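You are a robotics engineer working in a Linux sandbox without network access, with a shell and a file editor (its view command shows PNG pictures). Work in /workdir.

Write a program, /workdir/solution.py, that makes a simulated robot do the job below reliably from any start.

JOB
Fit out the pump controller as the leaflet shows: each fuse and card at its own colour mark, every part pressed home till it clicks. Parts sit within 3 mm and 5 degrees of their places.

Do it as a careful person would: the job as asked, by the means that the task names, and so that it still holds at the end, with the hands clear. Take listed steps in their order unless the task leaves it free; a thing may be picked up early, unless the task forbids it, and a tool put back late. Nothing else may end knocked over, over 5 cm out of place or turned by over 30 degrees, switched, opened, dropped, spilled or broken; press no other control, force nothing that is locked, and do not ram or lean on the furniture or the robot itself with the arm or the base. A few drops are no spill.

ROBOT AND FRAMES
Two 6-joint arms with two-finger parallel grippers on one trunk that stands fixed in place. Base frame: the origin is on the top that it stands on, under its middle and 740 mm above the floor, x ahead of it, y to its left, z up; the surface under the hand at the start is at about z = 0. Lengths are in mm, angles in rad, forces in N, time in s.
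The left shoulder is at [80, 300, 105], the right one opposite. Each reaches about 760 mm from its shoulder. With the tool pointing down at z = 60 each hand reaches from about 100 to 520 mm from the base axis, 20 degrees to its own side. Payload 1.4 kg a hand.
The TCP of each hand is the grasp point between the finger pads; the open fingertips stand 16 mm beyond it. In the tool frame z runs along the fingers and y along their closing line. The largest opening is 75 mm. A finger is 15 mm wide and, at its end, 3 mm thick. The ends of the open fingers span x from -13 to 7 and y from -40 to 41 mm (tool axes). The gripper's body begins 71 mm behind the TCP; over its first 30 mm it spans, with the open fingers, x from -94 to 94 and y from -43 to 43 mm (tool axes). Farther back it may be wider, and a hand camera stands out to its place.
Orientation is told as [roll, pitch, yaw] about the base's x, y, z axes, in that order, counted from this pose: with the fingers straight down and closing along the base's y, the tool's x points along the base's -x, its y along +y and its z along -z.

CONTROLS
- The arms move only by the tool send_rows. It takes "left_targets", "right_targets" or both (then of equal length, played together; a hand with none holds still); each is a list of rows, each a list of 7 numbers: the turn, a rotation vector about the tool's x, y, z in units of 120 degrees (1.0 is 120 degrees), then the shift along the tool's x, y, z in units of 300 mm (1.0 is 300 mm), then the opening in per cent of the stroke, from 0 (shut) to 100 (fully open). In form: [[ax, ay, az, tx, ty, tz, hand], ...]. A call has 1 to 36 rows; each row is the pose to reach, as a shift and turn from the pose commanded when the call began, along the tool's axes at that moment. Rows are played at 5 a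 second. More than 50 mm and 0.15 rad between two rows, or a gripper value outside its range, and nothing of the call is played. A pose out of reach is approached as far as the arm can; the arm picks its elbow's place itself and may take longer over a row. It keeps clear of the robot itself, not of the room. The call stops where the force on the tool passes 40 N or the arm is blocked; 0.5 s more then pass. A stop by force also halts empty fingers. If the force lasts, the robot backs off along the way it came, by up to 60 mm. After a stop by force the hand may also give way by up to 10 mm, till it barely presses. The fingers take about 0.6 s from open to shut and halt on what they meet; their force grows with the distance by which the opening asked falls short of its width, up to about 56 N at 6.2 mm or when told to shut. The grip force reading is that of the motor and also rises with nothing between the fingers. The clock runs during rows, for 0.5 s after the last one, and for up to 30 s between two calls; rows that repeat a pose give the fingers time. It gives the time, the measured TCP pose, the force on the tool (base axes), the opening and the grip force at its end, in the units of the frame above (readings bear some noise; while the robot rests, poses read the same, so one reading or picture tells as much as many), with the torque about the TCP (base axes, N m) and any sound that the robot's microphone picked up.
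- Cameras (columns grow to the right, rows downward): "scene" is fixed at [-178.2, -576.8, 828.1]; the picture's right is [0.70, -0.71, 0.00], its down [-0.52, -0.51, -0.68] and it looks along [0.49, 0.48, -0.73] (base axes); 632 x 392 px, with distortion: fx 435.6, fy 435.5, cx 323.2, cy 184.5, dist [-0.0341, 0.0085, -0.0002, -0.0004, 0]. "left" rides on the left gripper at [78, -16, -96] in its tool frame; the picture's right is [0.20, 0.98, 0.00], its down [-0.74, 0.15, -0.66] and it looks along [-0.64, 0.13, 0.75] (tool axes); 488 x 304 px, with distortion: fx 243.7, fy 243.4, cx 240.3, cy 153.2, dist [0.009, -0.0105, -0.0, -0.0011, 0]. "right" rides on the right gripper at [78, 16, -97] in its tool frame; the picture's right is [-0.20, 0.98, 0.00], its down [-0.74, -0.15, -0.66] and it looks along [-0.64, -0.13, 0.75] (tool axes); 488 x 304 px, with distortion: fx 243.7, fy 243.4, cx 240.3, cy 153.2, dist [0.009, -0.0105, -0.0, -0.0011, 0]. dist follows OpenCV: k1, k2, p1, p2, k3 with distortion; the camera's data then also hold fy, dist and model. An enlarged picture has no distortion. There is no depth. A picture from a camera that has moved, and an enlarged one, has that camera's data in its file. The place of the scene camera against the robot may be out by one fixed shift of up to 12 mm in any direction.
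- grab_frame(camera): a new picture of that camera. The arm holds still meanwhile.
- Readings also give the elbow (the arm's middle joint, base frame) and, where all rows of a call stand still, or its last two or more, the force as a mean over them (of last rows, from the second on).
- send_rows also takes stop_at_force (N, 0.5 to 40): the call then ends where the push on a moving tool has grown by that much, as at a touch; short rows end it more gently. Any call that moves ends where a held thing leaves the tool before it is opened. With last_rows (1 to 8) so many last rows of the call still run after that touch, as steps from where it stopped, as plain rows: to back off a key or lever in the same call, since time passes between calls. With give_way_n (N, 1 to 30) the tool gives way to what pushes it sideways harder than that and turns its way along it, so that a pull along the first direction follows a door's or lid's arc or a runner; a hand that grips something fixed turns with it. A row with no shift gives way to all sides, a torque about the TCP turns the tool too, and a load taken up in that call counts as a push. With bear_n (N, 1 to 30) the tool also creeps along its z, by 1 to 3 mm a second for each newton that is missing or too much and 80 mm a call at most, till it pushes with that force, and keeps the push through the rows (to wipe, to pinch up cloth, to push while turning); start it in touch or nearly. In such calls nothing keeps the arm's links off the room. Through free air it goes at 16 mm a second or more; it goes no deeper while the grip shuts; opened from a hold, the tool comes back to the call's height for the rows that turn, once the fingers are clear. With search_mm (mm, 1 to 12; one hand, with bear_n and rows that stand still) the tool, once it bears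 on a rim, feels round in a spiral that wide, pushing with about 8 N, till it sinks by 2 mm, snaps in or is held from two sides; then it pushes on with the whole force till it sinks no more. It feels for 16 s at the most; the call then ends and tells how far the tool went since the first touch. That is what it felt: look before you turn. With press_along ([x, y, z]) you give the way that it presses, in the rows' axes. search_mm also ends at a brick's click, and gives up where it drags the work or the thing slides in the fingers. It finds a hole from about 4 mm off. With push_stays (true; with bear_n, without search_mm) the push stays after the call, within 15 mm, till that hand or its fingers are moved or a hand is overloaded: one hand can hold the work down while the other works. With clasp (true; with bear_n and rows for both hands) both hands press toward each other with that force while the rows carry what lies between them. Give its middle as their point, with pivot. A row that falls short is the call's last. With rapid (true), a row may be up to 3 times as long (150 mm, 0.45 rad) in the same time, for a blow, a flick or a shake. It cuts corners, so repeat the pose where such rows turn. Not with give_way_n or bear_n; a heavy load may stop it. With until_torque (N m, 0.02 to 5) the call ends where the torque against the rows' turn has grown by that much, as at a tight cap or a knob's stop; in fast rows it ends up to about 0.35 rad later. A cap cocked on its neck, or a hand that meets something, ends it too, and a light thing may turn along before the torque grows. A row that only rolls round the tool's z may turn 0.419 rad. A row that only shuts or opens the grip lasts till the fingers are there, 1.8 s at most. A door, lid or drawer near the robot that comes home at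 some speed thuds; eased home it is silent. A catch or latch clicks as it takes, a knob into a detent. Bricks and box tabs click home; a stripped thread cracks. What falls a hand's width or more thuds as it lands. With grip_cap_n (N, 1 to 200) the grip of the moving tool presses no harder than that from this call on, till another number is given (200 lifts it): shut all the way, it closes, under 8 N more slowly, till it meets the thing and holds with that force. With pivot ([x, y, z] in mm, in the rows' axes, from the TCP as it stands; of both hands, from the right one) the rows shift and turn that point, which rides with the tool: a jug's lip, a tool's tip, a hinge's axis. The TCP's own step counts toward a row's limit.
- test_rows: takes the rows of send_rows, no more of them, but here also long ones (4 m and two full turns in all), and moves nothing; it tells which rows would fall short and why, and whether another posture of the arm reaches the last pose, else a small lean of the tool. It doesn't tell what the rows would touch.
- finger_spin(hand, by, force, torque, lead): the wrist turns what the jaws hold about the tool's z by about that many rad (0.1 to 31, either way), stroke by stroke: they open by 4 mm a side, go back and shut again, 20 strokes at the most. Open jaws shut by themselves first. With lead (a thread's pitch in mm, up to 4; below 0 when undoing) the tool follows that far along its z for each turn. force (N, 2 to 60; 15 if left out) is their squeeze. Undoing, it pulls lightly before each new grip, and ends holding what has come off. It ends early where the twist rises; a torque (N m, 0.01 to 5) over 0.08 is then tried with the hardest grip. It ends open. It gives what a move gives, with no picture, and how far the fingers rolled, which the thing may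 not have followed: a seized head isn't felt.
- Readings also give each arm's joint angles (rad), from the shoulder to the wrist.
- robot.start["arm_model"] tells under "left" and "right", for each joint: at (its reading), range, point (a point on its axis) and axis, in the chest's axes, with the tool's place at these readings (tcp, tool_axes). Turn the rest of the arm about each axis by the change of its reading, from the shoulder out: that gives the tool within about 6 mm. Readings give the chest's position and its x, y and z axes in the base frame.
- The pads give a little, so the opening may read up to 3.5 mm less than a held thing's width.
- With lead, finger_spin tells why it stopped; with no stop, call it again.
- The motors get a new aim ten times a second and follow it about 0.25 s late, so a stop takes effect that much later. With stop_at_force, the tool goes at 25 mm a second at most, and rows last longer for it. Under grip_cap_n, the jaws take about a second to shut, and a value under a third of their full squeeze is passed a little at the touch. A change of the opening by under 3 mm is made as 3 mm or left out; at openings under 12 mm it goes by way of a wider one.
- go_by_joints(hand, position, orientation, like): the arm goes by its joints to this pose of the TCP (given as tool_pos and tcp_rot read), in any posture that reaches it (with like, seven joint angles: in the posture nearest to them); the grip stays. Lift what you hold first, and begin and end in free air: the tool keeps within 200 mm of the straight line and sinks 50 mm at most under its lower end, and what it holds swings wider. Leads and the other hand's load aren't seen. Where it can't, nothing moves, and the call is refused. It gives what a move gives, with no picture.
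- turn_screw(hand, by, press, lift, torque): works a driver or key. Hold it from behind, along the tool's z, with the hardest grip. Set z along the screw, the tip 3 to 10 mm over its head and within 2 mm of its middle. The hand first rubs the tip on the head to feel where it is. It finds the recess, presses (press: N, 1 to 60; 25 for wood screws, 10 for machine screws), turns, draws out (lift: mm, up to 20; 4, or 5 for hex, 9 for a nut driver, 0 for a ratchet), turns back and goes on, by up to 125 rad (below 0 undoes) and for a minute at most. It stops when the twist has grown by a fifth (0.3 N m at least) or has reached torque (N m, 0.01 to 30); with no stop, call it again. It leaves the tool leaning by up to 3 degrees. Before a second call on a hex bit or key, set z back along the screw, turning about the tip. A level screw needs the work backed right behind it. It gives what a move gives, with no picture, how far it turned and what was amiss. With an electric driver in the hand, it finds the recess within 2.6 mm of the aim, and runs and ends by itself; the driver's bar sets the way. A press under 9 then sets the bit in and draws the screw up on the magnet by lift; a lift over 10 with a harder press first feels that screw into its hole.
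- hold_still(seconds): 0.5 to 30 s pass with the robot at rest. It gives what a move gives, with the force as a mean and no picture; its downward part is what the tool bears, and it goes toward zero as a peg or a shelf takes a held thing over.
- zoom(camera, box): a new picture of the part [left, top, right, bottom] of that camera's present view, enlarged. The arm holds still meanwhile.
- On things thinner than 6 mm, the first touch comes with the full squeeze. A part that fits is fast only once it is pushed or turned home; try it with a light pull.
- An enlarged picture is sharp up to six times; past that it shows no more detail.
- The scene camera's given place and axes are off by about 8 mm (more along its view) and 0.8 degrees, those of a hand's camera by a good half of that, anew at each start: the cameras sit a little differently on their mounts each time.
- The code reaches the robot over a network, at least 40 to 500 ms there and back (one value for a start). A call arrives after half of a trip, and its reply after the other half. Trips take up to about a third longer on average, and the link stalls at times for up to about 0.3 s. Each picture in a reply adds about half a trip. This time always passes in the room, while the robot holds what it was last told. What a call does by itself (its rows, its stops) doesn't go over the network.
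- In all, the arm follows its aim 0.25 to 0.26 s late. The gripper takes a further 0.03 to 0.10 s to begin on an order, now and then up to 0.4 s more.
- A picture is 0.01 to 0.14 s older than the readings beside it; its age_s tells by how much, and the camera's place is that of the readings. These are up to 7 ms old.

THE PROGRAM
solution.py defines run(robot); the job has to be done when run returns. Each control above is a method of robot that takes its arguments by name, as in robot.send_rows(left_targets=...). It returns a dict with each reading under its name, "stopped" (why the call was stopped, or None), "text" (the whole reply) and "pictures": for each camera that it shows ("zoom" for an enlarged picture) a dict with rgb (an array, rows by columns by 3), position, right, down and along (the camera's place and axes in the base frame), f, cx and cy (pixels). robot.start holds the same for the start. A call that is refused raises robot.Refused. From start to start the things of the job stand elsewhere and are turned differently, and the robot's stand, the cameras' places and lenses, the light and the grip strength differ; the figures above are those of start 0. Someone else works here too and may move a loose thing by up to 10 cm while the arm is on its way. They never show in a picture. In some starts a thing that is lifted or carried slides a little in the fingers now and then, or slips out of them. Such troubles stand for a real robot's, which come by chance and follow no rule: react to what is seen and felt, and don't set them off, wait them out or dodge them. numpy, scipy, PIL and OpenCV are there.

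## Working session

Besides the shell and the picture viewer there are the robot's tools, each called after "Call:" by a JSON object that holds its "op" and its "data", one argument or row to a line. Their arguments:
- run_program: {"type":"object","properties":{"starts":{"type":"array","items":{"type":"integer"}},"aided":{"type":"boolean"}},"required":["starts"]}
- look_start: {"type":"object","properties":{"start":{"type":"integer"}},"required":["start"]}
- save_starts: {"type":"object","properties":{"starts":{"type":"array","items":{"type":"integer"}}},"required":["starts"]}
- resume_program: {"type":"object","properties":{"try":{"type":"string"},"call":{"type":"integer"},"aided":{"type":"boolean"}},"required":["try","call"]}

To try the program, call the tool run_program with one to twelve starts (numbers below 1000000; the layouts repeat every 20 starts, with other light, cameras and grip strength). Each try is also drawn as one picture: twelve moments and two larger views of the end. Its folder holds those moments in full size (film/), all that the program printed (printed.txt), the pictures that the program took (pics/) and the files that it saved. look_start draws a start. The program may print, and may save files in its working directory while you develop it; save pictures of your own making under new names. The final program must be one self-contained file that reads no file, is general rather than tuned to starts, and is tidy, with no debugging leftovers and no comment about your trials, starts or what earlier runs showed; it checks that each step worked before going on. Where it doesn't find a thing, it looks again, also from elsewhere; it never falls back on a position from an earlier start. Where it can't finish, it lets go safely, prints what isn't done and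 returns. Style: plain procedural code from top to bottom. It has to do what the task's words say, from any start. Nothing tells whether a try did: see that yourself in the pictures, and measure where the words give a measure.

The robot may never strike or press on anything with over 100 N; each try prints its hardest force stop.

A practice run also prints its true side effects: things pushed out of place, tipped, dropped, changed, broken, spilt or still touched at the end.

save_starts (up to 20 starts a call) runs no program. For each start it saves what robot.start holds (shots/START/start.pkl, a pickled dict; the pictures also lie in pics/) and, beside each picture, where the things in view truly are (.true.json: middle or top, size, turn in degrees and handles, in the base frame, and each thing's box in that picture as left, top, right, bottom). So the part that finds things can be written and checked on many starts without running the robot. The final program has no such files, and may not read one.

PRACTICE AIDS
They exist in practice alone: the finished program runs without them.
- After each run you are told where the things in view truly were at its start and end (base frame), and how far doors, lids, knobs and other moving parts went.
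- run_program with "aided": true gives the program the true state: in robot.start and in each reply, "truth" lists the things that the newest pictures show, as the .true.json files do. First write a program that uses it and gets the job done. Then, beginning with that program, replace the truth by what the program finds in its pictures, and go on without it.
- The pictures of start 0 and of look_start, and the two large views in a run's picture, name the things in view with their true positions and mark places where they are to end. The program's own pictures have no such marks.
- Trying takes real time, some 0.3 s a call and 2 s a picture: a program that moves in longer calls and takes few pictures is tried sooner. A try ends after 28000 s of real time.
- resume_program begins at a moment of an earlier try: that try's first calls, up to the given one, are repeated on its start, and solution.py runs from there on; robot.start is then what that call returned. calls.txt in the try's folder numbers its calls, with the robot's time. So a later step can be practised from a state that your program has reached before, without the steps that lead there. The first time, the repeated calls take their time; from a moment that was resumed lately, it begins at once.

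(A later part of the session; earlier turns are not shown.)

```bash
cd /workdir && cat src/f_arm.py src/g_space.py src/h_move.py
```

```text
# ---------------------------------------------------------------- the arm's kinematics
# Joint angles here: bearing, shoulder, elbow and wrist pitch, wrist swing and roll; all zero for an arm stretched ahead.

SIDES = {"left": 1, "right": -1}
SHOULDER_OUT, SHOULDER_UP, UPPER_ARM, FOREARM, WRIST = 20.0, 105.0, 264.0, 252.2, 74.1
WRIST_IN_TOOL = np.array([-44.0, 0, -166.2])
TIP = np.array([0, 0, 16.0])


def spun(axis, angle):
    R = np.zeros(np.shape(angle) + (3, 3))
    a, b = (axis + 1) % 3, (axis + 2) % 3
    R[..., axis, axis] = 1
    R[..., a, a] = R[..., b, b] = np.cos(angle)
    R[..., b, a], R[..., a, b] = np.sin(angle), -np.sin(angle)
    return R


def linkage(q):
    """Points on the joints, their axes and the tool's pose, from the arm's foot. Takes one posture or many."""
    q = np.moveaxis(q, -1, 0)
    plane = spun(2, q[0])
    upper, fore, link = (plane @ spun(1, pitch) for pitch in np.cumsum(q[1:4], 0))
    shoulder = plane @ (SHOULDER_OUT, 0, SHOULDER_UP)
    elbow = shoulder + UPPER_ARM * upper[..., 0]
    wrist = elbow + FOREARM * fore[..., 0]
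    centre = wrist + WRIST * link[..., 0]
    T = np.zeros(q.shape[1:] + (4, 4))
    T[..., :3, :3] = link @ spun(1, np.pi / 2) @ spun(0, q[4]) @ spun(2, q[5])
    T[..., :3, 3], T[..., 3, 3] = centre - T[..., :3, :3] @ WRIST_IN_TOOL, 1
    axes = plane[..., 2], plane[..., 1], plane[..., 1], plane[..., 1], -link[..., 2], T[..., :3, 2]
    return np.stack([shoulder * EZ, shoulder, elbow, wrist, centre, centre], -2), np.stack(axes, -2), T


def forward(q):
    return linkage(q)[2]


def backward(T):
    """The joint angles for tool poses, elbow up; out of reach, the elbow comes out straight."""
    centre = T[..., :3, 3] + T[..., :3, :3] @ WRIST_IN_TOOL
    bearing = np.arctan2(centre[..., 1], centre[..., 0])
    R = spun(2, -bearing) @ T[..., :3, :3]
    pitch = np.arctan2(-R[..., 2, 2], R[..., 0, 2])
    pitch += 2 * np.pi * (pitch < -2)
    R = spun(1, -pitch - np.pi / 2) @ R
    out = np.hypot(centre[..., 0], centre[..., 1]) - WRIST * np.cos(pitch) - SHOULDER_OUT
    up = centre[..., 2] + WRIST * np.sin(pitch) - SHOULDER_UP
    elbow = np.arccos(np.clip((out ** 2 + up ** 2 - UPPER_ARM ** 2 - FOREARM ** 2) / (2 * UPPER_ARM * FOREARM), -1, 1))
    shoulder = -np.arctan2(up, out) - np.arctan2(FOREARM * np.sin(elbow), UPPER_ARM + FOREARM * np.cos(elbow))
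    shoulder -= 2 * np.pi * (shoulder > 1)
    swing, roll = np.arctan2(-R[..., 1, 2], R[..., 2, 2]), np.arctan2(-R[..., 0, 1], R[..., 0, 0])
    return np.stack([bearing, shoulder, elbow, pitch - shoulder - elbow, swing, roll], -1)


def gravity_torques(q):
    """The torques (N m) that the weights of the wrist and the hand put on the joints."""
    points, axes, T = linkage(q)
    masses = (((points[..., 1, :] + points[..., 2, :]) / 2, 1.0, 2), ((points[..., 2, :] + points[..., 3, :]) / 2, 0.8, 3),
              (points[..., 4, :], 0.75, 4), (T[..., :3, :] @ (-40, 0, -85, 1), 0.7, 6))
    return sum((np.cross(place[..., None, :] - points, -9.81e-3 * mass * EZ) * axes).sum(-1) * (np.arange(6) < moved_by)
               for place, mass, moved_by in masses)


# ---------------------------------------------------------------- what the readings really mean
# A Kalman filter per arm learns, from its camera's pictures: the foot's place (0:6), joint offsets (6:12), sag under
# the arm's weight (12:18), the camera's mount (18:24) and what is left over near the present posture (24:30).

FIRST_DOUBT = np.r_[np.array([0.6, 0.6, 1.5]) * DEG, 20, 20, 4, np.array([0.7, 0.7, 0.7, 2.5, 2.5, 2.5]) * DEG,
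                    np.array([0.001, 0.05, 0.05, 0.6, 0.4, 0.001]) * DEG, [0.5 * DEG] * 3, [5] * 3, [0.15 * DEG] * 3, [0.4] * 3]
LEFT_OVER = slice(24, 30)


def read_pose(reply, name):
    return pose(Rotation.from_euler("xyz", reply[name + "_tcp_rot"]).as_matrix() @ DOWN, reply[name + "_tool_pos"])


def camera_pose(picture):
    axes = Rotation.from_matrix(np.array([picture["right"], picture["down"], picture["along"]]).T).as_matrix()
    return pose(axes, picture["position"])


def new_arm(name, start, stand):
    foot = shift(60, 300 * SIDES[name], 0)
    arm = dict(name=name, foot=foot, base=stand @ foot, state=np.zeros(30), doubt=np.diag(FIRST_DOUBT ** 2),
               mount=inverse(read_pose(start, name)) @ camera_pose(start["pictures"][name]),
               opening=start[name + "_width"], part=None, hues=[], fixes=0)
    take_reading(arm, start)
    arm["fixed_at"] = arm["q"]
    return arm


def take_reading(arm, reply):
    arm.update(q=backward(inverse(arm["foot"]) @ read_pose(reply, arm["name"])), width=reply[arm["name"] + "_width"])


def nearness(arm, q):
    return np.exp(-0.5 * np.sum((q - arm["fixed_at"]) ** 2, -1) / 0.45 ** 2)


def base_pose(arm, state):
    return arm["base"] @ pose(turn(state[:3]), state[3:6])


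def tool_pose(arm, q=None, state=None):
    q, state = arm["q"] if q is None else q, arm["state"] if state is None else state
    T = base_pose(arm, state) @ forward(q + state[6:12] + state[12:18] * gravity_torques(q))
    return nudge(T, state[LEFT_OVER] * nearness(arm, q), TIP) if q.ndim == 1 else T


def mount_pose(arm, state=None):
    return nudge(np.eye(4), (arm["state"] if state is None else state)[18:24], TIP) @ arm["mount"]


def posture(arm, T):
    """The joint readings at which the tool truly has these poses."""
    state = arm["state"]
    true = backward(inverse(base_pose(arm, state)) @ T)
    q = true - state[6:12] - state[12:18] * gravity_torques(true - state[6:12])
    return q + true - backward(inverse(base_pose(arm, state)) @ tool_pose(arm, q)) if q.ndim == 1 else q


def forget(arm):
    """Let the local remainder fade with the way that the arm has gone."""
    keep = np.ones(30)
    keep[LEFT_OVER] = 0.985 * nearness(arm, arm["q"])
    arm["state"], arm["fixed_at"] = arm["state"] * keep, arm["q"]
    arm["doubt"] = arm["doubt"] * np.outer(keep, keep) + np.diag((1 - keep ** 2) * FIRST_DOUBT ** 2)


def sensitivity(arm, seen, pivot):
    """A pose that depends on the filter's state, and how it moves with that state."""
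    T = seen(arm["state"])
    moves = inverse(T) @ np.array([seen(arm["state"] + step) for step in np.diag(FIRST_DOUBT * 1e-3)])
    return T, np.c_[turn_vector(moves), moves[:, :3] @ np.r_[pivot, 1] - pivot].T / (FIRST_DOUBT * 1e-3)


def learn(arm, seen, pivot, fit):
    """Take in a pose that was fitted with the filter's own forecast as its prior."""
    for last in (False, False, True):
        T, H = sensitivity(arm, seen, pivot)
        prior = np.linalg.inv(H @ arm["doubt"] @ H.T)
        gain = arm["doubt"] @ H.T @ prior
        arm["state"] = arm["state"] + gain @ departure(T, fit["T"], pivot)
        if last:
            arm["doubt"] = arm["doubt"] - gain @ (np.linalg.inv(prior) - np.linalg.inv(prior + fit["info"])) @ gain.T
# ---------------------------------------------------------------- the hand's shape

FINGER_DEPTH = np.array([-16, -14.5, -8, 0, 8, 16, 25, 34, 43, 51, 60])
FINGER_BACK = np.array([-3.9, -5.5, -11.4, -17.9, -25.1, -32.6, -41.9, -54, -68, -91.5, -94])
FINGER_THICK = np.array([1.7, 2.95, 3.83, 5.13, 6.1, 8.14, 11.7, 15.2, 19, 21, 23])
HAND_BOXES = np.array([((-94, -43, -81), (9, 43, -59)), ((-91, -28, -140), (-16, 28, -81)), ((-16, -30, -125), (98, 30, -88))], float)
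FULL_OPENING = 75.0


def finger_section(z):
    """Back edge, front edge and thickness of a finger at a height along the tool."""
    return np.interp(-z, FINGER_DEPTH, FINGER_BACK), 7 + (16 - z) / 25, np.interp(-z, FINGER_DEPTH, FINGER_THICK)


def signed(*excess):
    return np.sqrt(sum(np.maximum(e, 0) ** 2 for e in excess)) + np.minimum(functools.reduce(np.maximum, excess), 0)


def box_gap(points, low, high):
    return signed(*np.moveaxis(np.maximum(low - points, points - high), -1, 0))


def finger_gap(points, shut, wide):
    """Distance from points in the tool's frame to the room that the fingers sweep between two openings."""
    x, y, z = points[..., 0], np.abs(points[..., 1]), points[..., 2]
    back, front, thick = finger_section(z)
    return signed(np.maximum(z - 16, -60 - z), np.maximum((back - x) * 0.75, x - front), np.maximum(shut / 2 - y, y - wide / 2 - thick))


def hand_gap(points, shut, wide):
    return functools.reduce(np.minimum, [box_gap(points, *box) for box in HAND_BOXES], finger_gap(points, shut, wide))


@functools.lru_cache(None)
def hand_points(width):
    points = []
    for z in (16, 13, 9, 4, -2, -9, -16, -25, -34, -43, -51, -60):
        back, front, thick = finger_section(z)
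        points += [(x, side * (width / 2 + y), z) for x in (back, (back + front) / 2, front) for y in (0, thick) for side in (-1, 1)]
    for low, high in HAND_BOXES:
        points += list(itertools.product(np.linspace(low[0], high[0], 4), np.linspace(low[1], high[1], 3), (low[2], high[2])))
    return np.array(points, np.float32)


@functools.lru_cache(None)
def hand_mask(width, margin):
    """The hand as boxes that hide what lies behind them."""
    rows = [("hidden", HAND_BOXES[0, 0] - margin, HAND_BOXES[0, 1] + margin)]
    heights = 16, 14, 11, 8, 4, 0, -4, -8, -12, -16, -21, -26, -31, -36, -42, -48, -60
    for top, bottom in zip(heights, heights[1:]):
        back, front, thick = finger_section(bottom)
        inner = width / 2 - min(margin, 0.2 + margin / 2)
        rows += [("hidden", (back - margin, inner, bottom), (front + margin, width / 2 + thick + margin, top + margin)),
                 ("hidden", (back - margin, -width / 2 - thick - margin, bottom), (front + margin, -inner, top + margin))]
    return solid(rows)


# ---------------------------------------------------------------- room to move

LOWEST = np.array([-2.0, -3.05, 0.2, -1.28, -1.4, -2.04])
HIGHEST = np.array([2.0, 0.3, 2.75, 1.765, 1.4, 2.04])
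BALL_RADII = np.array([52, 45, 40, 40, 52, 46, 40, 40, 40, 46, 46, 36, 38, 32, 26, 28, 28, 28, 28, 30, 20])
HAND_BALLS = np.array([(-44, 0, -125), (-50, 0, -95), (80, 0, -107), (25, 0, -105), (-72, 22, -65), (-72, -22, -65),
                       (-12, 22, -65), (-12, -22, -65), (-22, 0, -28), (-4, 0, 0)], float)
SHELF = np.array([(58, 435, 335), (430, 1100, 500)], float)
TRAVEL_HEIGHT = 76.0


def joint_room(q):
    return np.minimum(q - LOWEST, HIGHEST - q).min(-1)


def balls(arm, q):
    """The middles of balls that cover the arm, from its foot to its fingertips."""
    points, axes, T = linkage(q + arm["state"][6:12])
    foot, shoulder, elbow, wrist, centre = np.moveaxis(points, -2, 0)[:5]
    along = unit(wrist - elbow)
    corner = elbow + 14 * along + 58 * np.cross(along, axes[..., 2, :])
    links = [foot * 0.45, shoulder] + [shoulder + (elbow - shoulder) * share for share in (0.33, 0.66, 1)]
    links += [corner + (wrist - corner) * share for share in (0, 0.25, 0.5, 0.75, 1)] + [centre - 22 * axes[..., 4, :]]
    return apply(base_pose(arm, arm["state"]), np.concatenate([np.stack(links, -2), apply(T, HAND_BALLS)], -2))


def room_gap(arm, q):
    """How far the arm stays from walls, shelf, leaflet, the camera stand and its own foot."""
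    middles = balls(arm, q)
    x, y, z = np.moveaxis(middles, -1, 0)
    leaflet = signed((222 + 0.41 * z - x) * 0.925, np.abs(y) - 235, z - 300)
    gaps = functools.reduce(np.minimum, [415 - x, y + 695, leaflet, box_gap(middles, *SHELF)]) - BALL_RADII
    stand = apply(arm["base"] @ inverse(arm["foot"]), np.linspace((-10, 20, 20), (-169, 18, 569), 7))
    pole = np.linalg.norm(middles[..., None, :] - stand, axis=-1).min(-1) - 50 - BALL_RADII
    own = np.linalg.norm(middles[..., 11:, None, :] - middles[..., None, :4, :], axis=-1) - BALL_RADII[11:, None] - BALL_RADII[:4]
    return functools.reduce(np.minimum, [gaps.min(-1), pole.min(-1), own.min((-1, -2)) + 12, (z - BALL_RADII)[..., 4:12].min(-1) - 50])


def arms_gap(arm, q, other, other_q):
    """How far two arms stay apart, leaving out hand against hand."""
    gaps = np.linalg.norm(balls(arm, q)[..., None, :] - balls(other, other_q)[..., None, :, :], axis=-1) - BALL_RADII[:, None] - BALL_RADII
    gaps[..., 12:, 12:] = 1e3
    return gaps.min((-1, -2))


def load_points(arm):
    """Points on the hand and on what it holds, in the tool's frame."""
    points = hand_points(round(max(arm["width"], arm["opening"])))
    return points if arm["part"] is None else np.r_[points, apply(arm["in_hand"], arm["part"]["model"]["skin"])]


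def path_gap(arm, other, path):
    """For each posture: the least distance to the room and to the other arm, less what is wanted there."""
    T, other_T = tool_pose(arm, path), tool_pose(other)
    gaps = np.minimum(room_gap(arm, path) - 6, arms_gap(arm, path, other, other["q"]) - 8)
    for i in np.flatnonzero(np.linalg.norm(T[:, :3, 3] - other_T[:3, 3], axis=1) < 330):
        between = inverse(other_T) @ T[i]
        gaps[i] = min(gaps[i], hand_gap(apply(between, load_points(arm)), 0, other["width"]).min() - 8,
                      hand_gap(apply(inverse(between), load_points(other)), 0, arm["width"]).min() - 8)
    return gaps


def lowest_point(arm, T):
    return (T[..., 2, :3] @ load_points(arm).T).min(-1) + T[..., 2, 3]


def spread(corners, step=0.06):
    """Postures along straight lines between the given ones."""
    legs = [np.linspace(a, b, int(np.abs(b - a).max() / step) + 2)[1:] for a, b in zip(corners, corners[1:])]
    return np.concatenate([corners[:1]] + legs)


def raised(arm, q):
    """A posture above the given one, high enough to travel; far out, the tool has to lean and draw in for that."""
    T = tool_pose(arm, q)
    if lowest_point(arm, T) >= TRAVEL_HEIGHT:
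        return q
    out = unit((T[:3, 3] - arm["base"][:3, 3]) * (1, 1, 0))
    for lean, inward in itertools.product(range(0, 50, 6), (0, 25)):
        high = shift(-inward * out) @ about(apply(T, TIP), lean * DEG * np.cross(out, EZ)) @ T
        above = posture(arm, shift(0, 0, TRAVEL_HEIGHT + 3 - lowest_point(arm, high)) @ high)
        if joint_room(above) > 0:
            break
    return np.clip(above, LOWEST, HIGHEST)


def tucked(bearing, roll=0.0):
    return np.array([bearing, -1.95, 1.9, 1.55, 0, roll])


def route(arm, other, goal):
    """A free way to a posture, or None."""
    first, last = raised(arm, arm["q"]), raised(arm, goal)
    middle, up = (first + last) / 2, np.array([0, -0.2, -0.05, 0, 0, 0])
    detours = [[], [middle + up * 0.5], [middle + up * 1.2], [tucked(middle[0], middle[5])], [last + up], [first + up],
               [tucked(first[0], first[5]), tucked(last[0], last[5])]]
    chance = np.random.default_rng(0)
    detours += [[end + chance.normal(0, scatter, 6) * (1, 0.6, 0.6, 1, 1, 1) for end in ends]
                for scatter in np.linspace(0.15, 0.6, 40) for ends in ((middle,), (first, last))]
    allowed = min(0, path_gap(arm, other, np.array([arm["q"], first, last, goal])).min() - 1)
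    if path_gap(arm, other, np.array([last, goal])).min() < -6:
        return None
    for detour in detours:
        if all(joint_room(via) > 0 for via in detour):
            path = spread([first] + detour + [last])
            if lowest_point(arm, tool_pose(arm, path)).min() > TRAVEL_HEIGHT - 4 and path_gap(arm, other, path).min() > allowed:
                return spread([arm["q"], first] + detour + [last, goal], 0.02)
    return None
# ---------------------------------------------------------------- moving

def other_arm(job, arm):
    return job["arms"]["right" if arm["name"] == "left" else "left"]


def send(job, arm, steps, opening=None, **options):
    """Play poses that are given in the tool's present axes."""
    if opening is not None:
        arm["opening"] = float(np.clip(opening, 0, FULL_OPENING))
    steps = np.array(steps)
    rows = np.c_[turn_vector(steps) / (120 * DEG), steps[:, :3, 3] / 300, np.full(len(steps), arm["opening"] * 100 / FULL_OPENING)]
    reply = job["robot"].send_rows(**{arm["name"] + "_targets": rows.tolist()}, **options)
    for each in job["arms"].values():
        take_reading(each, reply)
    return reply


def follow(job, arm, path, opening=None, pace=1.0):
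    """Run through closely spaced postures, easing in and out. Returns why it stopped, if it did."""
    poses = forward(path)
    steps = inverse(poses[:-1]) @ poses[1:]
    cost = np.maximum(np.linalg.norm(steps[:, :3, 3], axis=1) / 44, np.linalg.norm(turn_vector(steps), axis=1) / 0.132) / pace
    clock = np.r_[0, np.cumsum(cost + 1e-6)]
    strides = np.r_[0.5, np.ones(int(np.ceil(max(clock[-1] - 1.3, 0)))), 0.55, 0.25]
    moments = np.cumsum(strides) * clock[-1] / strides.sum()
    poses = forward(np.stack([np.interp(moments, clock, angles) for angles in path.T], 1))
    origin = forward(arm["q"])
    for chunk in np.array_split(poses, (len(poses) - 1) // 36 + 1):
        reply = send(job, arm, inverse(origin) @ chunk, opening)
        origin = chunk[-1]
        if reply["stopped"]:
            return reply["stopped"]
    return None


def travel(job, arm, goal, opening=None):
    """Go to a posture over everything on the bench; the other arm makes way if it has to."""
    other = other_arm(job, arm)
    for _ in range(3):
        path = route(arm, other, goal)
        if path is None and other["part"] is None and park(job, other):
            path = route(arm, other, goal)
        if path is None:
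            return False
        if not follow(job, arm, path, opening):
            return True
    return False


def park(job, arm):
    for bearing in (0.3, 0, -0.3, 0.7):
        goal = tucked(bearing * SIDES[arm["name"]])
        if np.abs(goal - arm["q"]).max() < 0.05:
            return True
        path = route(arm, other_arm(job, arm), goal)
        if path is not None:
            return not follow(job, arm, path)
    return False


def line(start, end, count):
    step = inverse(start) @ end
    spin, tip = turn_vector(step), apply(step, TIP) - TIP
    return np.array([nudge(start, np.r_[spin, tip] * share, TIP) for share in np.linspace(0, 1, count)])


def glide(job, arm, T, opening=None, pace=0.3):
    """Move the fingertips straight to a pose."""
    path = np.array([posture(arm, step) for step in line(tool_pose(arm), T, 7)])
    return follow(job, arm, np.clip(path, LOWEST - 0.012, HIGHEST + 0.012), opening, pace)


def settle(job, arm, T, within, tries=4, point=TIP):
    """Correct the tool's pose by the readings till it is within so many mm. Returns what remains."""
    for attempt in range(tries + 1):
        distance, angle = gap(tool_pose(arm), T, point)
        miss = np.hypot(distance, angle * 0.6)
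        if miss < within or attempt == tries or miss > 12:
            return miss
        send(job, arm, [inverse(forward(arm["q"])) @ forward(posture(arm, T))] * 2)
```

```bash
cd /workdir && cat src/i_look.py dev/hooks.py dev/lib.py dev/x1.py build.py
```

```text
# ---------------------------------------------------------------- taking pictures

HAND_PICTURE = np.array([488.0, 304.0])
LINK_MASKS = (solid(block("hidden", 0, 0, 84, 210, 0, 8) + block("hidden", 8, 0, 104, 90, 0, 140)),
              solid(block("hidden", 132, 0, 360, 104, -50, 50)), solid(block("hidden", 126, 0, 350, 104, -50, 105)),
              solid([("hidden", (-115, -50, -290), (0, 50, -81))]), solid([("hidden", HAND_BOXES[2, 0], HAND_BOXES[2, 1])]))
STAND_MASK = solid(block("hidden", -15, 20, 120, 120, 0, 90))


def view_of(picture):
    image = cv2.GaussianBlur(picture["rgb"].astype(np.float32) / 255, (0, 0), 0.7)
    return dict(rgb=picture["rgb"], image=image, f=picture["f"], c=np.array([picture["cx"], picture["cy"]]))


def set_camera(view, camera):
    view.update(camera=camera, up=camera[2, :3])


def robot_masks(job, arm, margin):
    """The robot's own body, as it may show in this arm's camera."""
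    things = [(STAND_MASK, arm["base"] @ inverse(arm["foot"]))]
    for each in job["arms"].values():
        base, T = base_pose(each, each["state"]), tool_pose(each)
        q = each["q"] + each["state"][6:12]
        points = linkage(q)[0]
        things += [(LINK_MASKS[0], base), (hand_mask(round(each["width"] * 2) / 2, margin if each is arm else 4), T)]
        things += [(LINK_MASKS[i], base @ pose(spun(2, q[0]) @ spun(1, q[1:i + 1].sum()), points[i])) for i in (1, 2)[:2 - (each is arm)]]
        things += [(mask, T) for mask in LINK_MASKS[3:] if each is not arm]
    return things


def part_pose(job, part):
    for arm in job["arms"].values():
        if arm["part"] is part:
            return tool_pose(arm) @ arm["in_hand"]
    return part["T"]


def other_parts(job, but=None):
    return [(part["model"], part_pose(job, part)) for part in job["parts"] if part is not but and part["T"] is not None]


def finger_line(view, T, width):
    """Points on the fingers' contours that the hand's camera sees."""
    eye, points, ways = inverse(T)[:3, 3], [], []
    z = -FINGER_DEPTH[:8]
    back, front, thick = finger_section(z)
    for side in (-1, 1):
        runs = [np.c_[front, side * (width / 2 + thick), z][1:], np.array([(7, side * (width / 2 + y), 16) for y in (0.3, 1.4)])]
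        if width > 10 and width / 2 - side * eye[1] > 8:
            runs.append(np.c_[np.r_[5, back], side * (width / 2 + 2.33 * np.maximum(-np.r_[16, z], 0) / 34), np.r_[16, z]][::-1])
        for run in runs:
            for a, b in zip(run, run[1:]):
                points += [a + (b - a) * share for share in (0.15, 0.38, 0.62, 0.85)]
                ways += [unit(b - a) * side] * 4
    points = np.array(points)
    pixels = project(view, apply(T, points))
    across = unit(project(view, apply(T, points + 0.1 * np.array(ways))) - pixels)[:, ::-1] * (1, -1)
    return dict(points=points, pixels=pixels, across=across, before=np.full(points.shape, 0.15), after=np.full(points.shape, 0.5))


def measure_mount(job, arm):
    """Find where the camera sits on the hand, from the fingertips at three openings."""
    shots = []
    for opening in (75, 42, 15):
        send(job, arm, [np.eye(4)] * 3, opening)
        shots.append((view_of(job["robot"].zoom(camera=arm["name"], box=[120, 60, 370, 216])["pictures"]["zoom"]), arm["width"]))

    def seen(state):
        return inverse(mount_pose(arm, state))

    anchor, H = sensitivity(arm, seen, TIP)
    offsets, contrast = np.array(list(itertools.product(np.arange(-14, 14.1, 1.4), repeat=3))), 0
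    for view, width in shots:
        contour = finger_line(view, anchor, width)
        light = np.log(cv2.GaussianBlur(view["image"], (0, 0), 1.5).max(2) + 0.05)
        pixels = project(view, apply(anchor, contour["points"] + offsets[:, None]))
        step = sample(light, pixels + contour["across"] * 4) - sample(light, pixels - contour["across"] * 4)
        contrast = contrast + np.clip(step, -0.5, 0.5).sum((1, 2))
    T, prior = anchor @ shift(offsets[contrast.argmax()]), np.linalg.inv(H @ arm["doubt"] @ H.T)
    for reach in (6, 4, 3, 2, 2):
        contours = [finger_line(view, T, width) for view, width in shots]
        rows = np.concatenate([edge_rows(view, T, contour, TIP) for (view, _), contour in zip(shots, contours)])
        offset, clear = np.concatenate([match_edges(view, contour, reach) for (view, _), contour in zip(shots, contours)], 1)
        step, info = robust_step(rows, offset, clear ** 2, reach, prior, departure(anchor, T, TIP))
        T = nudge(T, step, TIP)
    support = np.mean(clear * np.exp(-0.5 * (offset - rows @ step) ** 2))
    note("mount", arm["name"], support, departure(anchor, T, TIP))
    if support > 0.35:
        learn(arm, seen, TIP, dict(T=T, info=info))
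    return support > 0.35


def locate(job, arm, view):
    """Fit the kit to a picture and teach the arm's filter with it."""
    def seen(state):
        return inverse(tool_pose(arm, state=state) @ mount_pose(arm, state))

    forget(arm)
    pivot = apply(tool_pose(arm), TIP)
    anchor, H = sensitivity(arm, seen, pivot)
    doubt = H @ arm["doubt"] @ H.T
    set_camera(view, inverse(anchor))
    others = placed(robot_masks(job, arm, 1.5) + other_parts(job), view["camera"])
    blur = view["f"] * (np.sqrt(np.trace(doubt[:3, :3])) + np.sqrt(np.trace(doubt[3:, 3:])) / 200)
    T, reach = anchor, int(np.clip(2 * blur, 3, 12))
    if blur > 6 and view["f"] < 300:
        T = inverse(best_turn(view, [(KIT, anchor)] + others, min(13, 2 * blur / view["f"] / DEG))) @ anchor
    reaches = [r for r in (12, 9, 6, 4) if r <= reach] + [3, 2, 2]
    fit = fit_edges([(view, np.eye(4), others)], KIT, T, np.linalg.inv(doubt), reaches, pivot, anchor)
    step = departure(anchor, fit["T"], pivot)
    good = fit["support"] > 0.36 and fit["count"] > (25 if arm["fixes"] else 300) and step @ np.linalg.solve(doubt, step) < 150
    note("fix", arm["name"], good, fit["support"], fit["count"], blur, step[:3] / DEG, step[3:])
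    if good:
        learn(arm, seen, pivot, fit)
        arm["fixes"] += 1
    set_camera(view, inverse(seen(arm["state"])))
    return good


def balance(arm, view, things):
    """Take the camera's colour cast out of a picture; the mat tells the cast."""
    if len(arm["hues"]) < 9 and view["fixed"]:
        pixels = pixel_grid(view, 9)
        pixels = pixels[cast(view, placed(things, view["camera"]), pixels)["colour"] == MAT]
        if len(pixels) > 100:
            hue = np.median(sample(view["image"], pixels[:, None])[:, 0], 0) / ALBEDO[MAT]
            arm["hues"].append(hue / hue.mean())
    if arm["hues"]:
        view["image"] = view["image"] / np.median(arm["hues"], 0).astype(np.float32)


def photograph(job, arm, place=None, span=None, subject=None, fix=True):
    """A picture by a hand's camera, whole or enlarged round a place, ready for finding parts in it."""
    size, middle = HAND_PICTURE, HAND_PICTURE / 2
    if place is not None:
        lens, spot = job["lenses"][arm["name"]], apply(inverse(tool_pose(arm) @ mount_pose(arm)), place)
        size = HAND_PICTURE * np.clip(span * lens["f"] / max(spot[2], 30) / HAND_PICTURE[1], 1 / 6, 1)
        middle = np.clip(project(lens, spot), size / 2, HAND_PICTURE - size / 2)
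    view = view_of(job["robot"].zoom(camera=arm["name"], box=np.r_[middle - size / 2, middle + size / 2].tolist())["pictures"]["zoom"])
    set_camera(view, tool_pose(arm) @ mount_pose(arm))
    view["fixed"] = fix and locate(job, arm, view)
    view["robot"] = robot_masks(job, arm, 1.5 if place is None else 0.6)
    view["things"] = [(KIT, np.eye(4))] + view["robot"] + other_parts(job, subject)
    balance(arm, view, view["things"])
    background(view, view["things"])
    return view


def find_kit(start):
    """The robot's frame in the kit's frame, roughly, from the scene camera."""
    picture = start["pictures"]["scene"]
    camera = camera_pose(picture)
    K = np.array([[picture["f"], 0, picture["cx"]], [0, picture.get("fy", picture["f"]), picture["cy"]], [0, 0, 1]])
    image = cv2.undistort(picture["rgb"], K, np.array(picture.get("dist", np.zeros(5)), float))
    view = view_of(dict(picture, rgb=image))
    x, y = np.meshgrid(np.arange(-116, 206, 8.0), np.arange(-380, 381, 8.0))
    above = dict(f=2000.0, c=np.zeros(2), up=-EZ)
    hit = cast(above, [(KIT, pose(DOWN, (0, 0, 2000)))], np.c_[-x.ravel(), y.ravel()])
    points, wanted = np.c_[x.ravel(), y.ravel(), 2000 - hit["depth"]], tones(shaded(above, hit))
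    tone = tones(cv2.GaussianBlur(view["image"], (0, 0), 1.0))
    tone -= np.median(tone.reshape(-1, 3), 0) - tones(ALBEDO[TABLE] * 0.85)
    best = np.array([330.0, 0, 0])
    for spans, counts, skip in (((80, 440, 0.2), (9, 45, 5), 5), ((14, 14, 0.06), (8, 8, 7), 1)):
        places = best + np.array(list(itertools.product(*map(np.linspace, np.negative(spans), spans, counts))))
        kits = inverse(camera) @ np.array([pose(turn(yaw * EZ), (a, b, 0)) for a, b, yaw in places])
        seen = sample(tone, project(view, apply(kits, points[::skip])))
        bare = np.exp(-0.5 * ((seen - tones(ALBEDO[TABLE]))[..., :2] ** 2).sum(2))
        best = places[(np.exp(-0.25 * ((seen - wanted[::skip]) ** 2).sum(2)) - bare).sum(1).argmax()]
    return inverse(pose(turn(best[2] * EZ), (best[0], best[1], 0)))


def in_sight(job, arm, cameras, points):
    """For each camera pose and point: pixels per mm on the bench there, or 0 where the shut fingers or the frame hide it."""
    lens = job["lenses"][arm["name"]]
    local = apply(inverse(cameras), points)
    u, v = np.moveaxis(project(lens, local), -1, 0)
    tip = project(lens, apply(inverse(mount_pose(arm)), TIP))
    free = (u > 25) & (u < 463) & (v > 22) & (v < 250) & (v < tip[1] - 25 + 1.1 * np.abs(u - tip[0])) & (local[..., 2] > 60)
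    distance = np.linalg.norm(local, axis=-1)
    return free * lens["f"] / distance * (cameras[..., 2, 3, None] / distance) ** 1.5


def lookouts(job, arm, count, heights):
    """Random postures from which the camera looks down on the bench."""
    chance = job["chance"]
    q = chance.uniform((-1.5, -2.5, 0.6, 0.2, -1.1, -1.95), (1.5, -0.6, 2.5, 1.72, 1.1, 1.95), (count, 6))
    T = tool_pose(arm, q)
    cameras = T @ mount_pose(arm)
    keep = (cameras[:, 2, 3] > heights[0]) & (cameras[:, 2, 3] < heights[1]) & (cameras[:, 2, 2] < -0.7)
    keep[keep] = lowest_point(arm, T[keep]) > TRAVEL_HEIGHT + (10 if arm["fixes"] else 40)
    other = other_arm(job, arm)
    keep[keep] = np.minimum(room_gap(arm, q[keep]), arms_gap(arm, q[keep], other, tucked(0.3 * SIDES[other["name"]])) - 40) > 25
    return q[keep], cameras[keep]


def first_fix(job, arm):
    """Look at the backplane till the arm knows where it is."""
    board = np.array(list(itertools.product(range(-90, 91, 30), range(-240, 241, 40), [20])), float)
    q, cameras = lookouts(job, arm, 30000, (220, 320))
    worth = in_sight(job, arm, cameras, board).sum(1)
    for _ in range(8):
        best = worth.argmax()
        if travel(job, arm, q[best], 0):
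            photograph(job, arm)
        worth = worth * (1 - 0.5 * np.exp(-np.sum((q - q[best]) ** 2, 1)))
        if arm["fixes"] >= 3:
            return True
    return arm["fixes"] > 0


def sweep(job, spots, times):
    """Pictures that show each spot on the bench so many times, as far as the arms can."""
    options = [(arm, *lookouts(job, arm, 40000, (150, 260))) for arm in job["arms"].values()]
    quality = np.clip((np.concatenate([in_sight(job, arm, cameras, spots) for arm, _, cameras in options]) - 0.45) / 0.55, 0, 1)
    choices = [(arm, each) for arm, q, _ in options for each in q]
    wanted, chosen, views = np.full(len(spots), float(times)), [], []
    while len(chosen) < 30:
        gain = np.minimum(quality, wanted).sum(1)
        best = gain.argmax()
        if gain[best] < max(0.012 * len(spots), 0.2):
            break
        chosen.append(choices[best])
        wanted = np.maximum(wanted - quality[best], 0)
        quality[[arm is choices[best][0] and np.abs(q - choices[best][1]).max() < 0.3 for arm, q in choices]] = 0
    for arm in job["arms"].values():
        stops = [q for owner, q in chosen if owner is arm]
        if stops:
            park(job, other_arm(job, arm))
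        while stops:
            q = stops.pop(int(np.argmin([np.linalg.norm(stop - arm["q"]) for stop in stops])))
            if travel(job, arm, q, 0):
                views.append(photograph(job, arm))
    return views


def viewpoint(job, place, taken, arms=None):
    """An arm and a posture for a close look at a place, from another side than the lines of sight taken before."""
    ways = np.array([turn(bearing * DEG * EZ) @ turn(slope * DEG * EY) @ -EZ for slope in (12, 30, 48) for bearing in range(0, 360, 30)])
    axes = np.array([facing(way) @ turn(spin * DEG * EZ) @ turn(-0.3 * EX) for way in ways for spin in range(0, 360, 20)])
    ways, best = np.repeat(ways, 18, 0), None
    for arm, distance in itertools.product(arms or job["arms"].values(), (200, 260)):
        cameras = np.tile(np.eye(4), (len(axes), 1, 1))
        cameras[:, :3, :3], cameras[:, :3, 3] = axes, place - distance * ways
        T = cameras @ inverse(mount_pose(arm))
        q = posture(arm, T)
        cost = np.abs(q - arm["q"]).max(1) * 0.3 + 2 * (1 + ways[:, 2]) + distance / 100
        cost += sum(4 * np.exp(-np.sum((ways - way) ** 2, 1) / 0.5) for way in taken)
        cost[(joint_room(q) < 0.03) | (lowest_point(arm, T) < TRAVEL_HEIGHT - 12) | (room_gap(arm, q) < 12)] = np.inf
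        if np.isfinite(cost.min()) and (best is None or cost.min() < best[0]):
            best = cost.min(), arm, q[cost.argmin()], ways[cost.argmin()]
    return best and best[1:]


def close_look(job, place, span, taken, subject=None):
    """An enlarged picture of a place; its line of sight is added to those taken."""
    found = viewpoint(job, place, taken)
    if found is None:
        return None
    arm, q, way = found
    taken.append(way)
    return photograph(job, arm, place, span, subject) if travel(job, arm, q, 0) else None


def new_job(robot):
    start = robot.start
    stand = find_kit(start)
    lenses = {name: dict(f=start["pictures"][name]["f"], c=np.array([start["pictures"][name][key] for key in ("cx", "cy")])) for name in SIDES}
    return dict(robot=robot, arms={name: new_arm(name, start, stand) for name in SIDES}, lenses=lenses, chance=np.random.default_rng(1),
                parts=[dict(name=name, model=MODELS[name], T=None) for name in ORDER])


def calibrate(job):
    for arm in job["arms"].values():
        park(job, arm)
    for arm in job["arms"].values():
        for _ in range(3):
            if measure_mount(job, arm):
                break
            travel(job, arm, job["chance"].permutation(lookouts(job, arm, 5000, (180, 260))[0])[0])
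        if not first_fix(job, arm):
            return False
        park(job, arm)
    return True


def bench_spots():
    spots = np.array(list(itertools.product(range(-225, 206, 30), range(-515, 486, 30), [15])), float)
    return spots[(np.abs(spots[:, 0]) > 70) | (np.abs(spots[:, 1]) > 130)]


# ---- development hooks
import pickle, time, sys, os, traceback, resource
np.set_printoptions(precision=2, suppress=True, linewidth=200)
_LOG = dict(calls=0, t=0.0, file=None, pics=0, truth={}, wall=time.time())


def note(*items):
    if _LOG["file"] is None:
        _LOG["file"] = open("notes.txt", "w") if "/runs/" in os.getcwd() or os.environ.get("NOTEFILE") or not os.getcwd().startswith("/workdir/dev") else sys.stdout
    print("%4d %6.1f p%d" % (_LOG["calls"], _LOG["t"], _LOG["pics"]), *["%.2f" % x if isinstance(x, (float, np.floating)) else x for x in items], file=_LOG["file"], flush=True)


class Logged:
    def __init__(self, robot):
        self.robot, self.start, self.Refused = robot, robot.start, robot.Refused
        self.file = open("log.pk", "wb")
        pickle.dump(robot.start, self.file)

    def __getattr__(self, name):
        def call(**k):
            r = getattr(self.robot, name)(**k)
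            _LOG["calls"] += 1
            _LOG["t"] = r.get("time_s", _LOG["t"])
            _LOG["pics"] += name == "zoom"
            for t in r.get("truth", []):
                _LOG["truth"][t["name"], tuple(t["centre"])] = t
            pickle.dump((name, k, r), self.file)
            self.file.flush()
            if r.get("stopped"):
                note("STOPPED", r["stopped"])
            return r
        return call


def keep(name, thing):
    pickle.dump(thing, open(name + ".pk", "wb"))


def slim(view):
    out = {k: v for k, v in view.items() if k in ("rgb", "f", "c", "camera", "up", "fixed")}
    out["gain"] = view["image"].mean((0, 1)) / (view["rgb"].mean((0, 1)) / 255)
    out["robot"] = [({k: m[k] for k in ("lo", "hi", "colour")}, T) for m, T in view["robot"]]
    out["n"] = _LOG["pics"]
    return out


_run = run


def run(robot):
    try:
        _run(Logged(robot))
    except Exception:
        note(traceback.format_exc())
        print(traceback.format_exc()[-600:])
    note("cpu", time.process_time(), "wall", time.time() - _LOG["wall"], "MB", resource.getrusage(resource.RUSAGE_SELF).ru_maxrss / 1024)
import sys,glob,os
os.environ["OPENBLAS_NUM_THREADS"]="1"
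sys.path.insert(0,'/workdir/dev')
from base import sheet
for f in sorted(glob.glob('/workdir/src/*.py')): exec(compile(open(f).read(),f,'exec'))
if 'run' not in dir(): run=None
exec(open('/workdir/dev/hooks.py').read())
def load(f): return pickle.load(open(f,'rb'))
def calls(run):
    f=open(f'/workdir/runs/{run}/log.pk','rb'); out=[]
    try:
        while True: out.append(pickle.load(f))
    except (EOFError,pickle.UnpicklingError): return out
def fat(s,extra=[]):
    v=dict(s); v['image']=cv2.GaussianBlur(s['rgb'].astype(np.float32)/255,(0,0),0.7)*np.float32(s['gain'])
    v['robot']=[(dict(m,corners=m['lo'][:,None]+CORNERS*(m['hi']-m['lo'])[:,None]),T) for m,T in s['robot']]
    v['things']=[(KIT,np.eye(4))]+v['robot']+extra; background(v,v['things']); return v
def draw(view,things,S=1,others=[]):
    im=cv2.resize(view['rgb'],None,fx=S,fy=S,interpolation=cv2.INTER_CUBIC); sc=placed(list(things)+list(others),view['camera'])
    for i in range(len(things)):
        for u,v in outline(view,sc,i,2)['pixels']: cv2.circle(im,(int((u+.5)*S),int((v+.5)*S)),0,(255,255,0) if i%2==0 else (255,0,255))
    return im
def myname(n):
    for k in MODELS:
        if all(w in n for w in k.split()): return k
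def run(robot):
    job = new_job(robot)
    calibrate(job)
    views = sweep(job, bench_spots(), 2)
    keep("sweep", [slim(v) for v in views]); del views
    keep("arms", job["arms"])
    stand = job["arms"]["left"]["base"] @ inverse(job["arms"]["left"]["foot"])
    ym = np.mean([300 * SIDES[a["name"]] - base_pose(a, a["state"])[1, 3] for a in job["arms"].values()]); ym = round(ym / 50) * 50
    note("ymat", ym)
    out = []; count = {}
    for (n, c), t in sorted(_LOG["truth"].items(), key=lambda k: -k[0][1][1]):
        kind = [k for k in ("converter", "wireless", "processor", "cooler", "fuse", "plug", "relay", "card") if k in n][0]
        count[kind] = count.get(kind, 0) + 1
        if kind == "fuse" or count[kind] > 2: continue
        P = np.array(c) - (330, ym, 0); taken = []
        for k in range(4 if kind not in ("plug", "relay") else 3):
            v = close_look(job, P, np.linalg.norm(t["size"]) * 1.2 + 25, taken)
            if v is not None: out.append((n, P, slim(v)))
    keep("close", out); keep("arms2", job["arms"])
    arm = job["arms"]["right"]; park(job, other_arm(job, arm))
    T = pose(DOWN, (0, -150, 100))
    travel(job, arm, posture(arm, T))
    for k in range(8):
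        T = T @ shift(job["chance"].normal(0, 1.0 if k % 2 else 8, 3)); glide(job, arm, T)
        for i in range(5):
            note("settle", k, i, departure(T, tool_pose(arm), TIP) / ([DEG] * 3 + [1] * 3), (arm["q"] - posture(arm, T)) * 1e3)
            send(job, arm, [inverse(forward(arm["q"])) @ forward(posture(arm, T)) if k < 6 else np.eye(4)] * (2 if k < 4 else 5))
import sys,glob,re
main=sys.argv[1] if len(sys.argv)>1 else None
files=sorted(f for f in glob.glob('/workdir/src/*.py') if not(main and main!='final' and f.endswith('z_main.py')))
s='\n\n'.join(open(f).read() for f in files)
if main=='final':
    s=re.sub(r'(?m)^ *(note|snap)\(.*\n','',s)
else:
    s='import os\nos.environ["OPENBLAS_NUM_THREADS"]=os.environ["OMP_NUM_THREADS"]="1"\n'+s
    if main: s+='\n\n'+open(main).read()
    s+=open('/workdir/dev/hooks.py').read()
open('/workdir/solution.py','w').write(s); compile(s,'solution.py','exec'); print(len(s.splitlines()),'lines')
```

```bash
cd /workdir && cat dev/bundle.py dev/pv.py dev/fake.py | head -220; ls shots | head -30; ls shots/0 shots/0/pics; ls v | head -50
```

```text
from vis import *
def bundle(build,P,stations,fixed=(),reaches=(3,2,2,2),sig=1.0,spacing=6,verbose=True,P_prior=None):
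    """station: dict(T=model pose in frame, shots=[(view,camera,others)], w=weight, prior=6x6)"""
    names=[k for k in P if k not in fixed]; n=len(names); Pp=dict(P_prior or P); P=dict(P)
    for reach in reaches:
        M=solid(build(P)); dE=np.stack([(solid(build({**P,k:P[k]+1e-3}))['ends']-M['ends']).mean(1)/1e-3 for k in names],-1)
        pre=[]
        for st in stations:
            A=[];B=[];o=[];w=[];own=[]
            for view,cam,others in st['shots']:
                loc=inverse(cam)@st['T']; line=outline(view,[(M,loc)]+others,0,spacing)
                if not len(line['pixels']): continue
                z=np.median(apply(loc,line['points'])[:,2]); r=int(round(reach*np.clip(view['f']/z/2.0,1,3)))
                off,cl=match_edges(view,line,r); rows=edge_rows(view,loc,line,M['middle']); k=reach/r
                cnt=np.bincount(line['edge'])[line['edge']]
                A.append(rows*k);B.append(np.einsum('ni,nij->nj',rows[:,3:],dE[line['edge']])*k);o.append(off*k);w.append(cl**2*st.get('w',1)/np.maximum(cnt/6,1))
            pre.append(tuple(map(np.concatenate,(A,B,o,w))) if A else None)
        dp=np.zeros(n); steps=[np.zeros(6) for _ in stations]
        for scale in (reach,reach/2,reach/3,reach/4):
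            H=np.eye(n)/sig**2; g=np.array([Pp[k]-P[k] for k in names])/sig**2; keep=[]
            for st,pr,stp in zip(stations,pre,steps):
                if pr is None: keep.append(None); continue
                A,B,o,w=pr; res=o-A@stp-B@dp; ww=w/(1+(res/scale)**2)**2/0.7**2; st['sup']=np.mean(np.exp(-.5*res**2)*np.sqrt(w/w.max()))
                Haa=A.T@(A*ww[:,None])+np.diag([100]*3+[.01]*3); Hab=A.T@(B*ww[:,None]); ga=A.T@(ww*o); iH=np.linalg.inv(Haa)
                H+=B.T@(B*ww[:,None])-Hab.T@iH@Hab; g+=B.T@(ww*o)-Hab.T@iH@ga; keep.append((iH,Hab,ga))
            dp=np.linalg.solve(H,g); steps=[np.zeros(6) if k is None else k[0]@(k[2]-k[1]@dp) for k in keep]
        for k,d in zip(names,dp): P[k]+=d
        for st,stp in zip(stations,steps): st['T']=nudge(st['T'],stp,M['middle'])
        if verbose: print('reach',reach,'max dp %.2f'%np.abs(dp).max(),names[np.abs(dp).argmax()],'sup %.3f'%np.mean([s.get('sup',0) for s in stations]))
    sd=np.sqrt(np.diag(np.linalg.inv(H)))
    if verbose: print(' '.join(f'{k}={P[k]:.2f}'+('?' if s>.3*sig else '') for k,s in zip(names,sd)))
    return P
from vis import *
from base import pics
exec(open('/workdir/dev/parts0.py').read()); exec(compile(open('/workdir/src/e_find.py').read(),'e_find.py','exec'))
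import os
if os.path.exists('/workdir/dev/PP.pkl'):
    for k,p in pickle.load(open('/workdir/dev/PP.pkl','rb')).items(): PP[k].update({a:b for a,b in p.items() if a in PP[k]})
YM[27]=-50
NAMES=['converter','wireless','processor','cooler','plug','relay']+[c+' fuse' for c in FUSE_COLOURS]+[c+' card' for c in CARD_COLOURS]
MODELS={}
for n in NAMES:
    k=n.split()[-1]; m=solid(part_rows(k,PP[k],n.split()[0])); m['twins']=[np.eye(4)]+([pose(turn(np.pi*EZ))] if k in('fuse','cooler') else []); MODELS[n]=m
def myname(n):
    for k in NAMES:
        if all(w in n for w in k.split()): return k
FZ=[16,14.5,8,0,-8,-16,-25,-34,-43,-51,-60]; FX=[-3.9,-5.5,-11.4,-17.9,-25.1,-32.6,-41.9,-54,-68,-91.5,-94]; FT=[1.7,2.95,3.83,5.13,6.1,8.14,11.7,15.2,19,21,23]
def hand_model(w,m):
    R=[('hidden',(-94-m,-43-m,-81),(7+m,43+m,-59+m))]; zs=[16,14,11,8,4,0,-4,-8,-12,-16,-21,-26,-31,-36,-42,-48,-60]
    for z1,z0 in zip(zs,zs[1:]):
        x=np.interp(-z0,-np.array(FZ),FX); t=np.interp(-z0,-np.array(FZ),FT); e=7+(16-z0)/25
        R+=[('hidden',(x-m,w/2-m,z0),(e+m,w/2+t+m,z1+m)),('hidden',(x-m,-w/2-t-m,z0),(e+m,-w/2+m,z1+m))]
    return solid(R)
def balance(views):
    g=[]
    for v in views:
        px=pixel_grid(v,9); h=cast(v,placed(v['things'],v['camera']),px); m=h['colour']==MAT
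        if m.sum()>150: c=np.median(sample(v['image'],px[m][:,None])[:,0],0)/ALBEDO[MAT]; g.append(c/c.mean())
    return np.median(g,0).astype(np.float32)
def stations():
    """wrist stations with fitted camera poses: list of dict(s,h,views,truth)"""
    out=[]; L={r:logs(r) for r in('005','006','007','008')}
    for l,s,T,sup in pickle.load(open('/workdir/dev/kitfit3.pkl','rb'))[1]:
        if l and sup>.3:
            log=L[l['run']][l['s']]['log']; e=log[l['i']]; es=[e]+([log[l['i']-1]] if log[l['i']-1]['tag'].startswith('near') else [])
            out.append(dict(run=l['run'],s=l['s'],i=l['i'],es=es,C=inverse(T)))
    for x in pickle.load(open('/workdir/dev/loc1.pkl','rb')):
        if x['sup']>.45: out.append(dict(run='008',s=x['s'],i=x['i'],es=[L['008'][x['s']]['log'][x['i']]],C=x['C']))
    for o in out:
        e=o['es'][0]; h=o['h']=e['args']['camera']; o['pics']=[e['r']['pictures']['zoom'] for e in o.pop('es')]
        o['hand']=(hand_model(e['state'][h+'_width'],6),o['C']@inverse(mkview(o['pics'][0],YM[o['s']])['given'])@shift(-330,-YM[o['s']],0)@tool(e['state'],h)); o['truth']=e['r'].get('truth',[])
    for key in {(o['s'],o['h']) for o in out}:
        sel=[o for o in out if (o['s'],o['h'])==key]; g=balance([view_of(o,0,False) for o in sel[:25]])
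        for o in sel: o['g']=g
    return out
def view_of(o,k,prep=True):
    v=mkview(o['pics'][k],0); v['camera']=o['C']; v['up']=o['C'][2,:3]; v['things']=[(KIT,np.eye(4)),o['hand']]
    if prep: v['image']/=o['g']; background(v,v['things'])
    return v
def skin(m,step=3.0):
    P=[]
    for lo,hi in zip(m['lo'][m['hard']],m['hi'][m['hard']]):
        ax=[np.linspace(a,b,int(np.ceil((b-a)/step))+1) if b-a>1.3 else np.array([(a+b)/2]) for a,b in zip(lo,hi)]; g=np.stack(np.meshgrid(*ax),-1).reshape(-1,3)
        P.append(g[(np.minimum(g-lo,hi-g)<0.7).any(1)])
    return np.concatenate(P)
def finish():
  for n,m in MODELS.items():
    k=m['kind']=n.split()[-1]; m['skin']=skin(m,5); c=m['middle']
    Z=lambda a,p=np.zeros(3):about(np.array(p,float),a*DEG*EZ)
    m['mistakes']={'relay':[Z(90),Z(180),Z(270)],'fuse':[about(c,np.pi*EY)],'cooler':[about(c,np.pi*EY)],'plug':[Z(180,(-2,0,0)),about(c,np.pi*EX)],'wireless':[Z(180,(2,0,0))]}.get(k,[Z(180)])
finish()
GROUND={k:KIT[k][KIT['hard']] for k in('lo','hi')}
class Fake:
    Refused=Exception
    def __init__(s,n):
        s.start=load(f'../shots/{n}/start.pkl'); s.T={h:read_pose(s.start,h) for h in SIDES}; s.t=0; s.w={h:75 for h in SIDES}
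    def send_rows(s,**k):
        for h in SIDES:
            if h+'_targets' in k:
                R=np.array(k[h+'_targets']); P=[np.eye(4)]+[pose(turn(r[:3]*120*DEG),r[3:6]*300) for r in R]; assert len(R)<=36
                for a,b in zip(P,P[1:]): d,an=gap(a,b); assert d<50 and an*DEG<.15,(d,an)
                s.T[h]=s.T[h]@P[-1]; s.t+=.2*len(R)+.8; s.w[h]=R[-1,6]*.75
        r=dict(stopped=None,time_s=s.t)
        for h in SIDES: r.update({h+'_tool_pos':s.T[h][:3,3],h+'_tcp_rot':Rotation.from_matrix(s.T[h][:3,:3]@DOWN).as_euler('xyz'),h+'_width':s.w[h]})
        return r
0
1
10
11
12
13
14
15
16
17
18
19
2
20
21
27
3
4
47
5
6
7
8
9
shots/0:
pics
start.pkl

shots/0/pics:
000_left.json
000_left.png
000_left.true.json
000_right.json
000_right.png
000_right.true.json
000_scene.json
000_scene.png
000_scene.true.json
a.png
b.png
c.png
sc0.png
sc1.png
sc2.png
sc3.png
```

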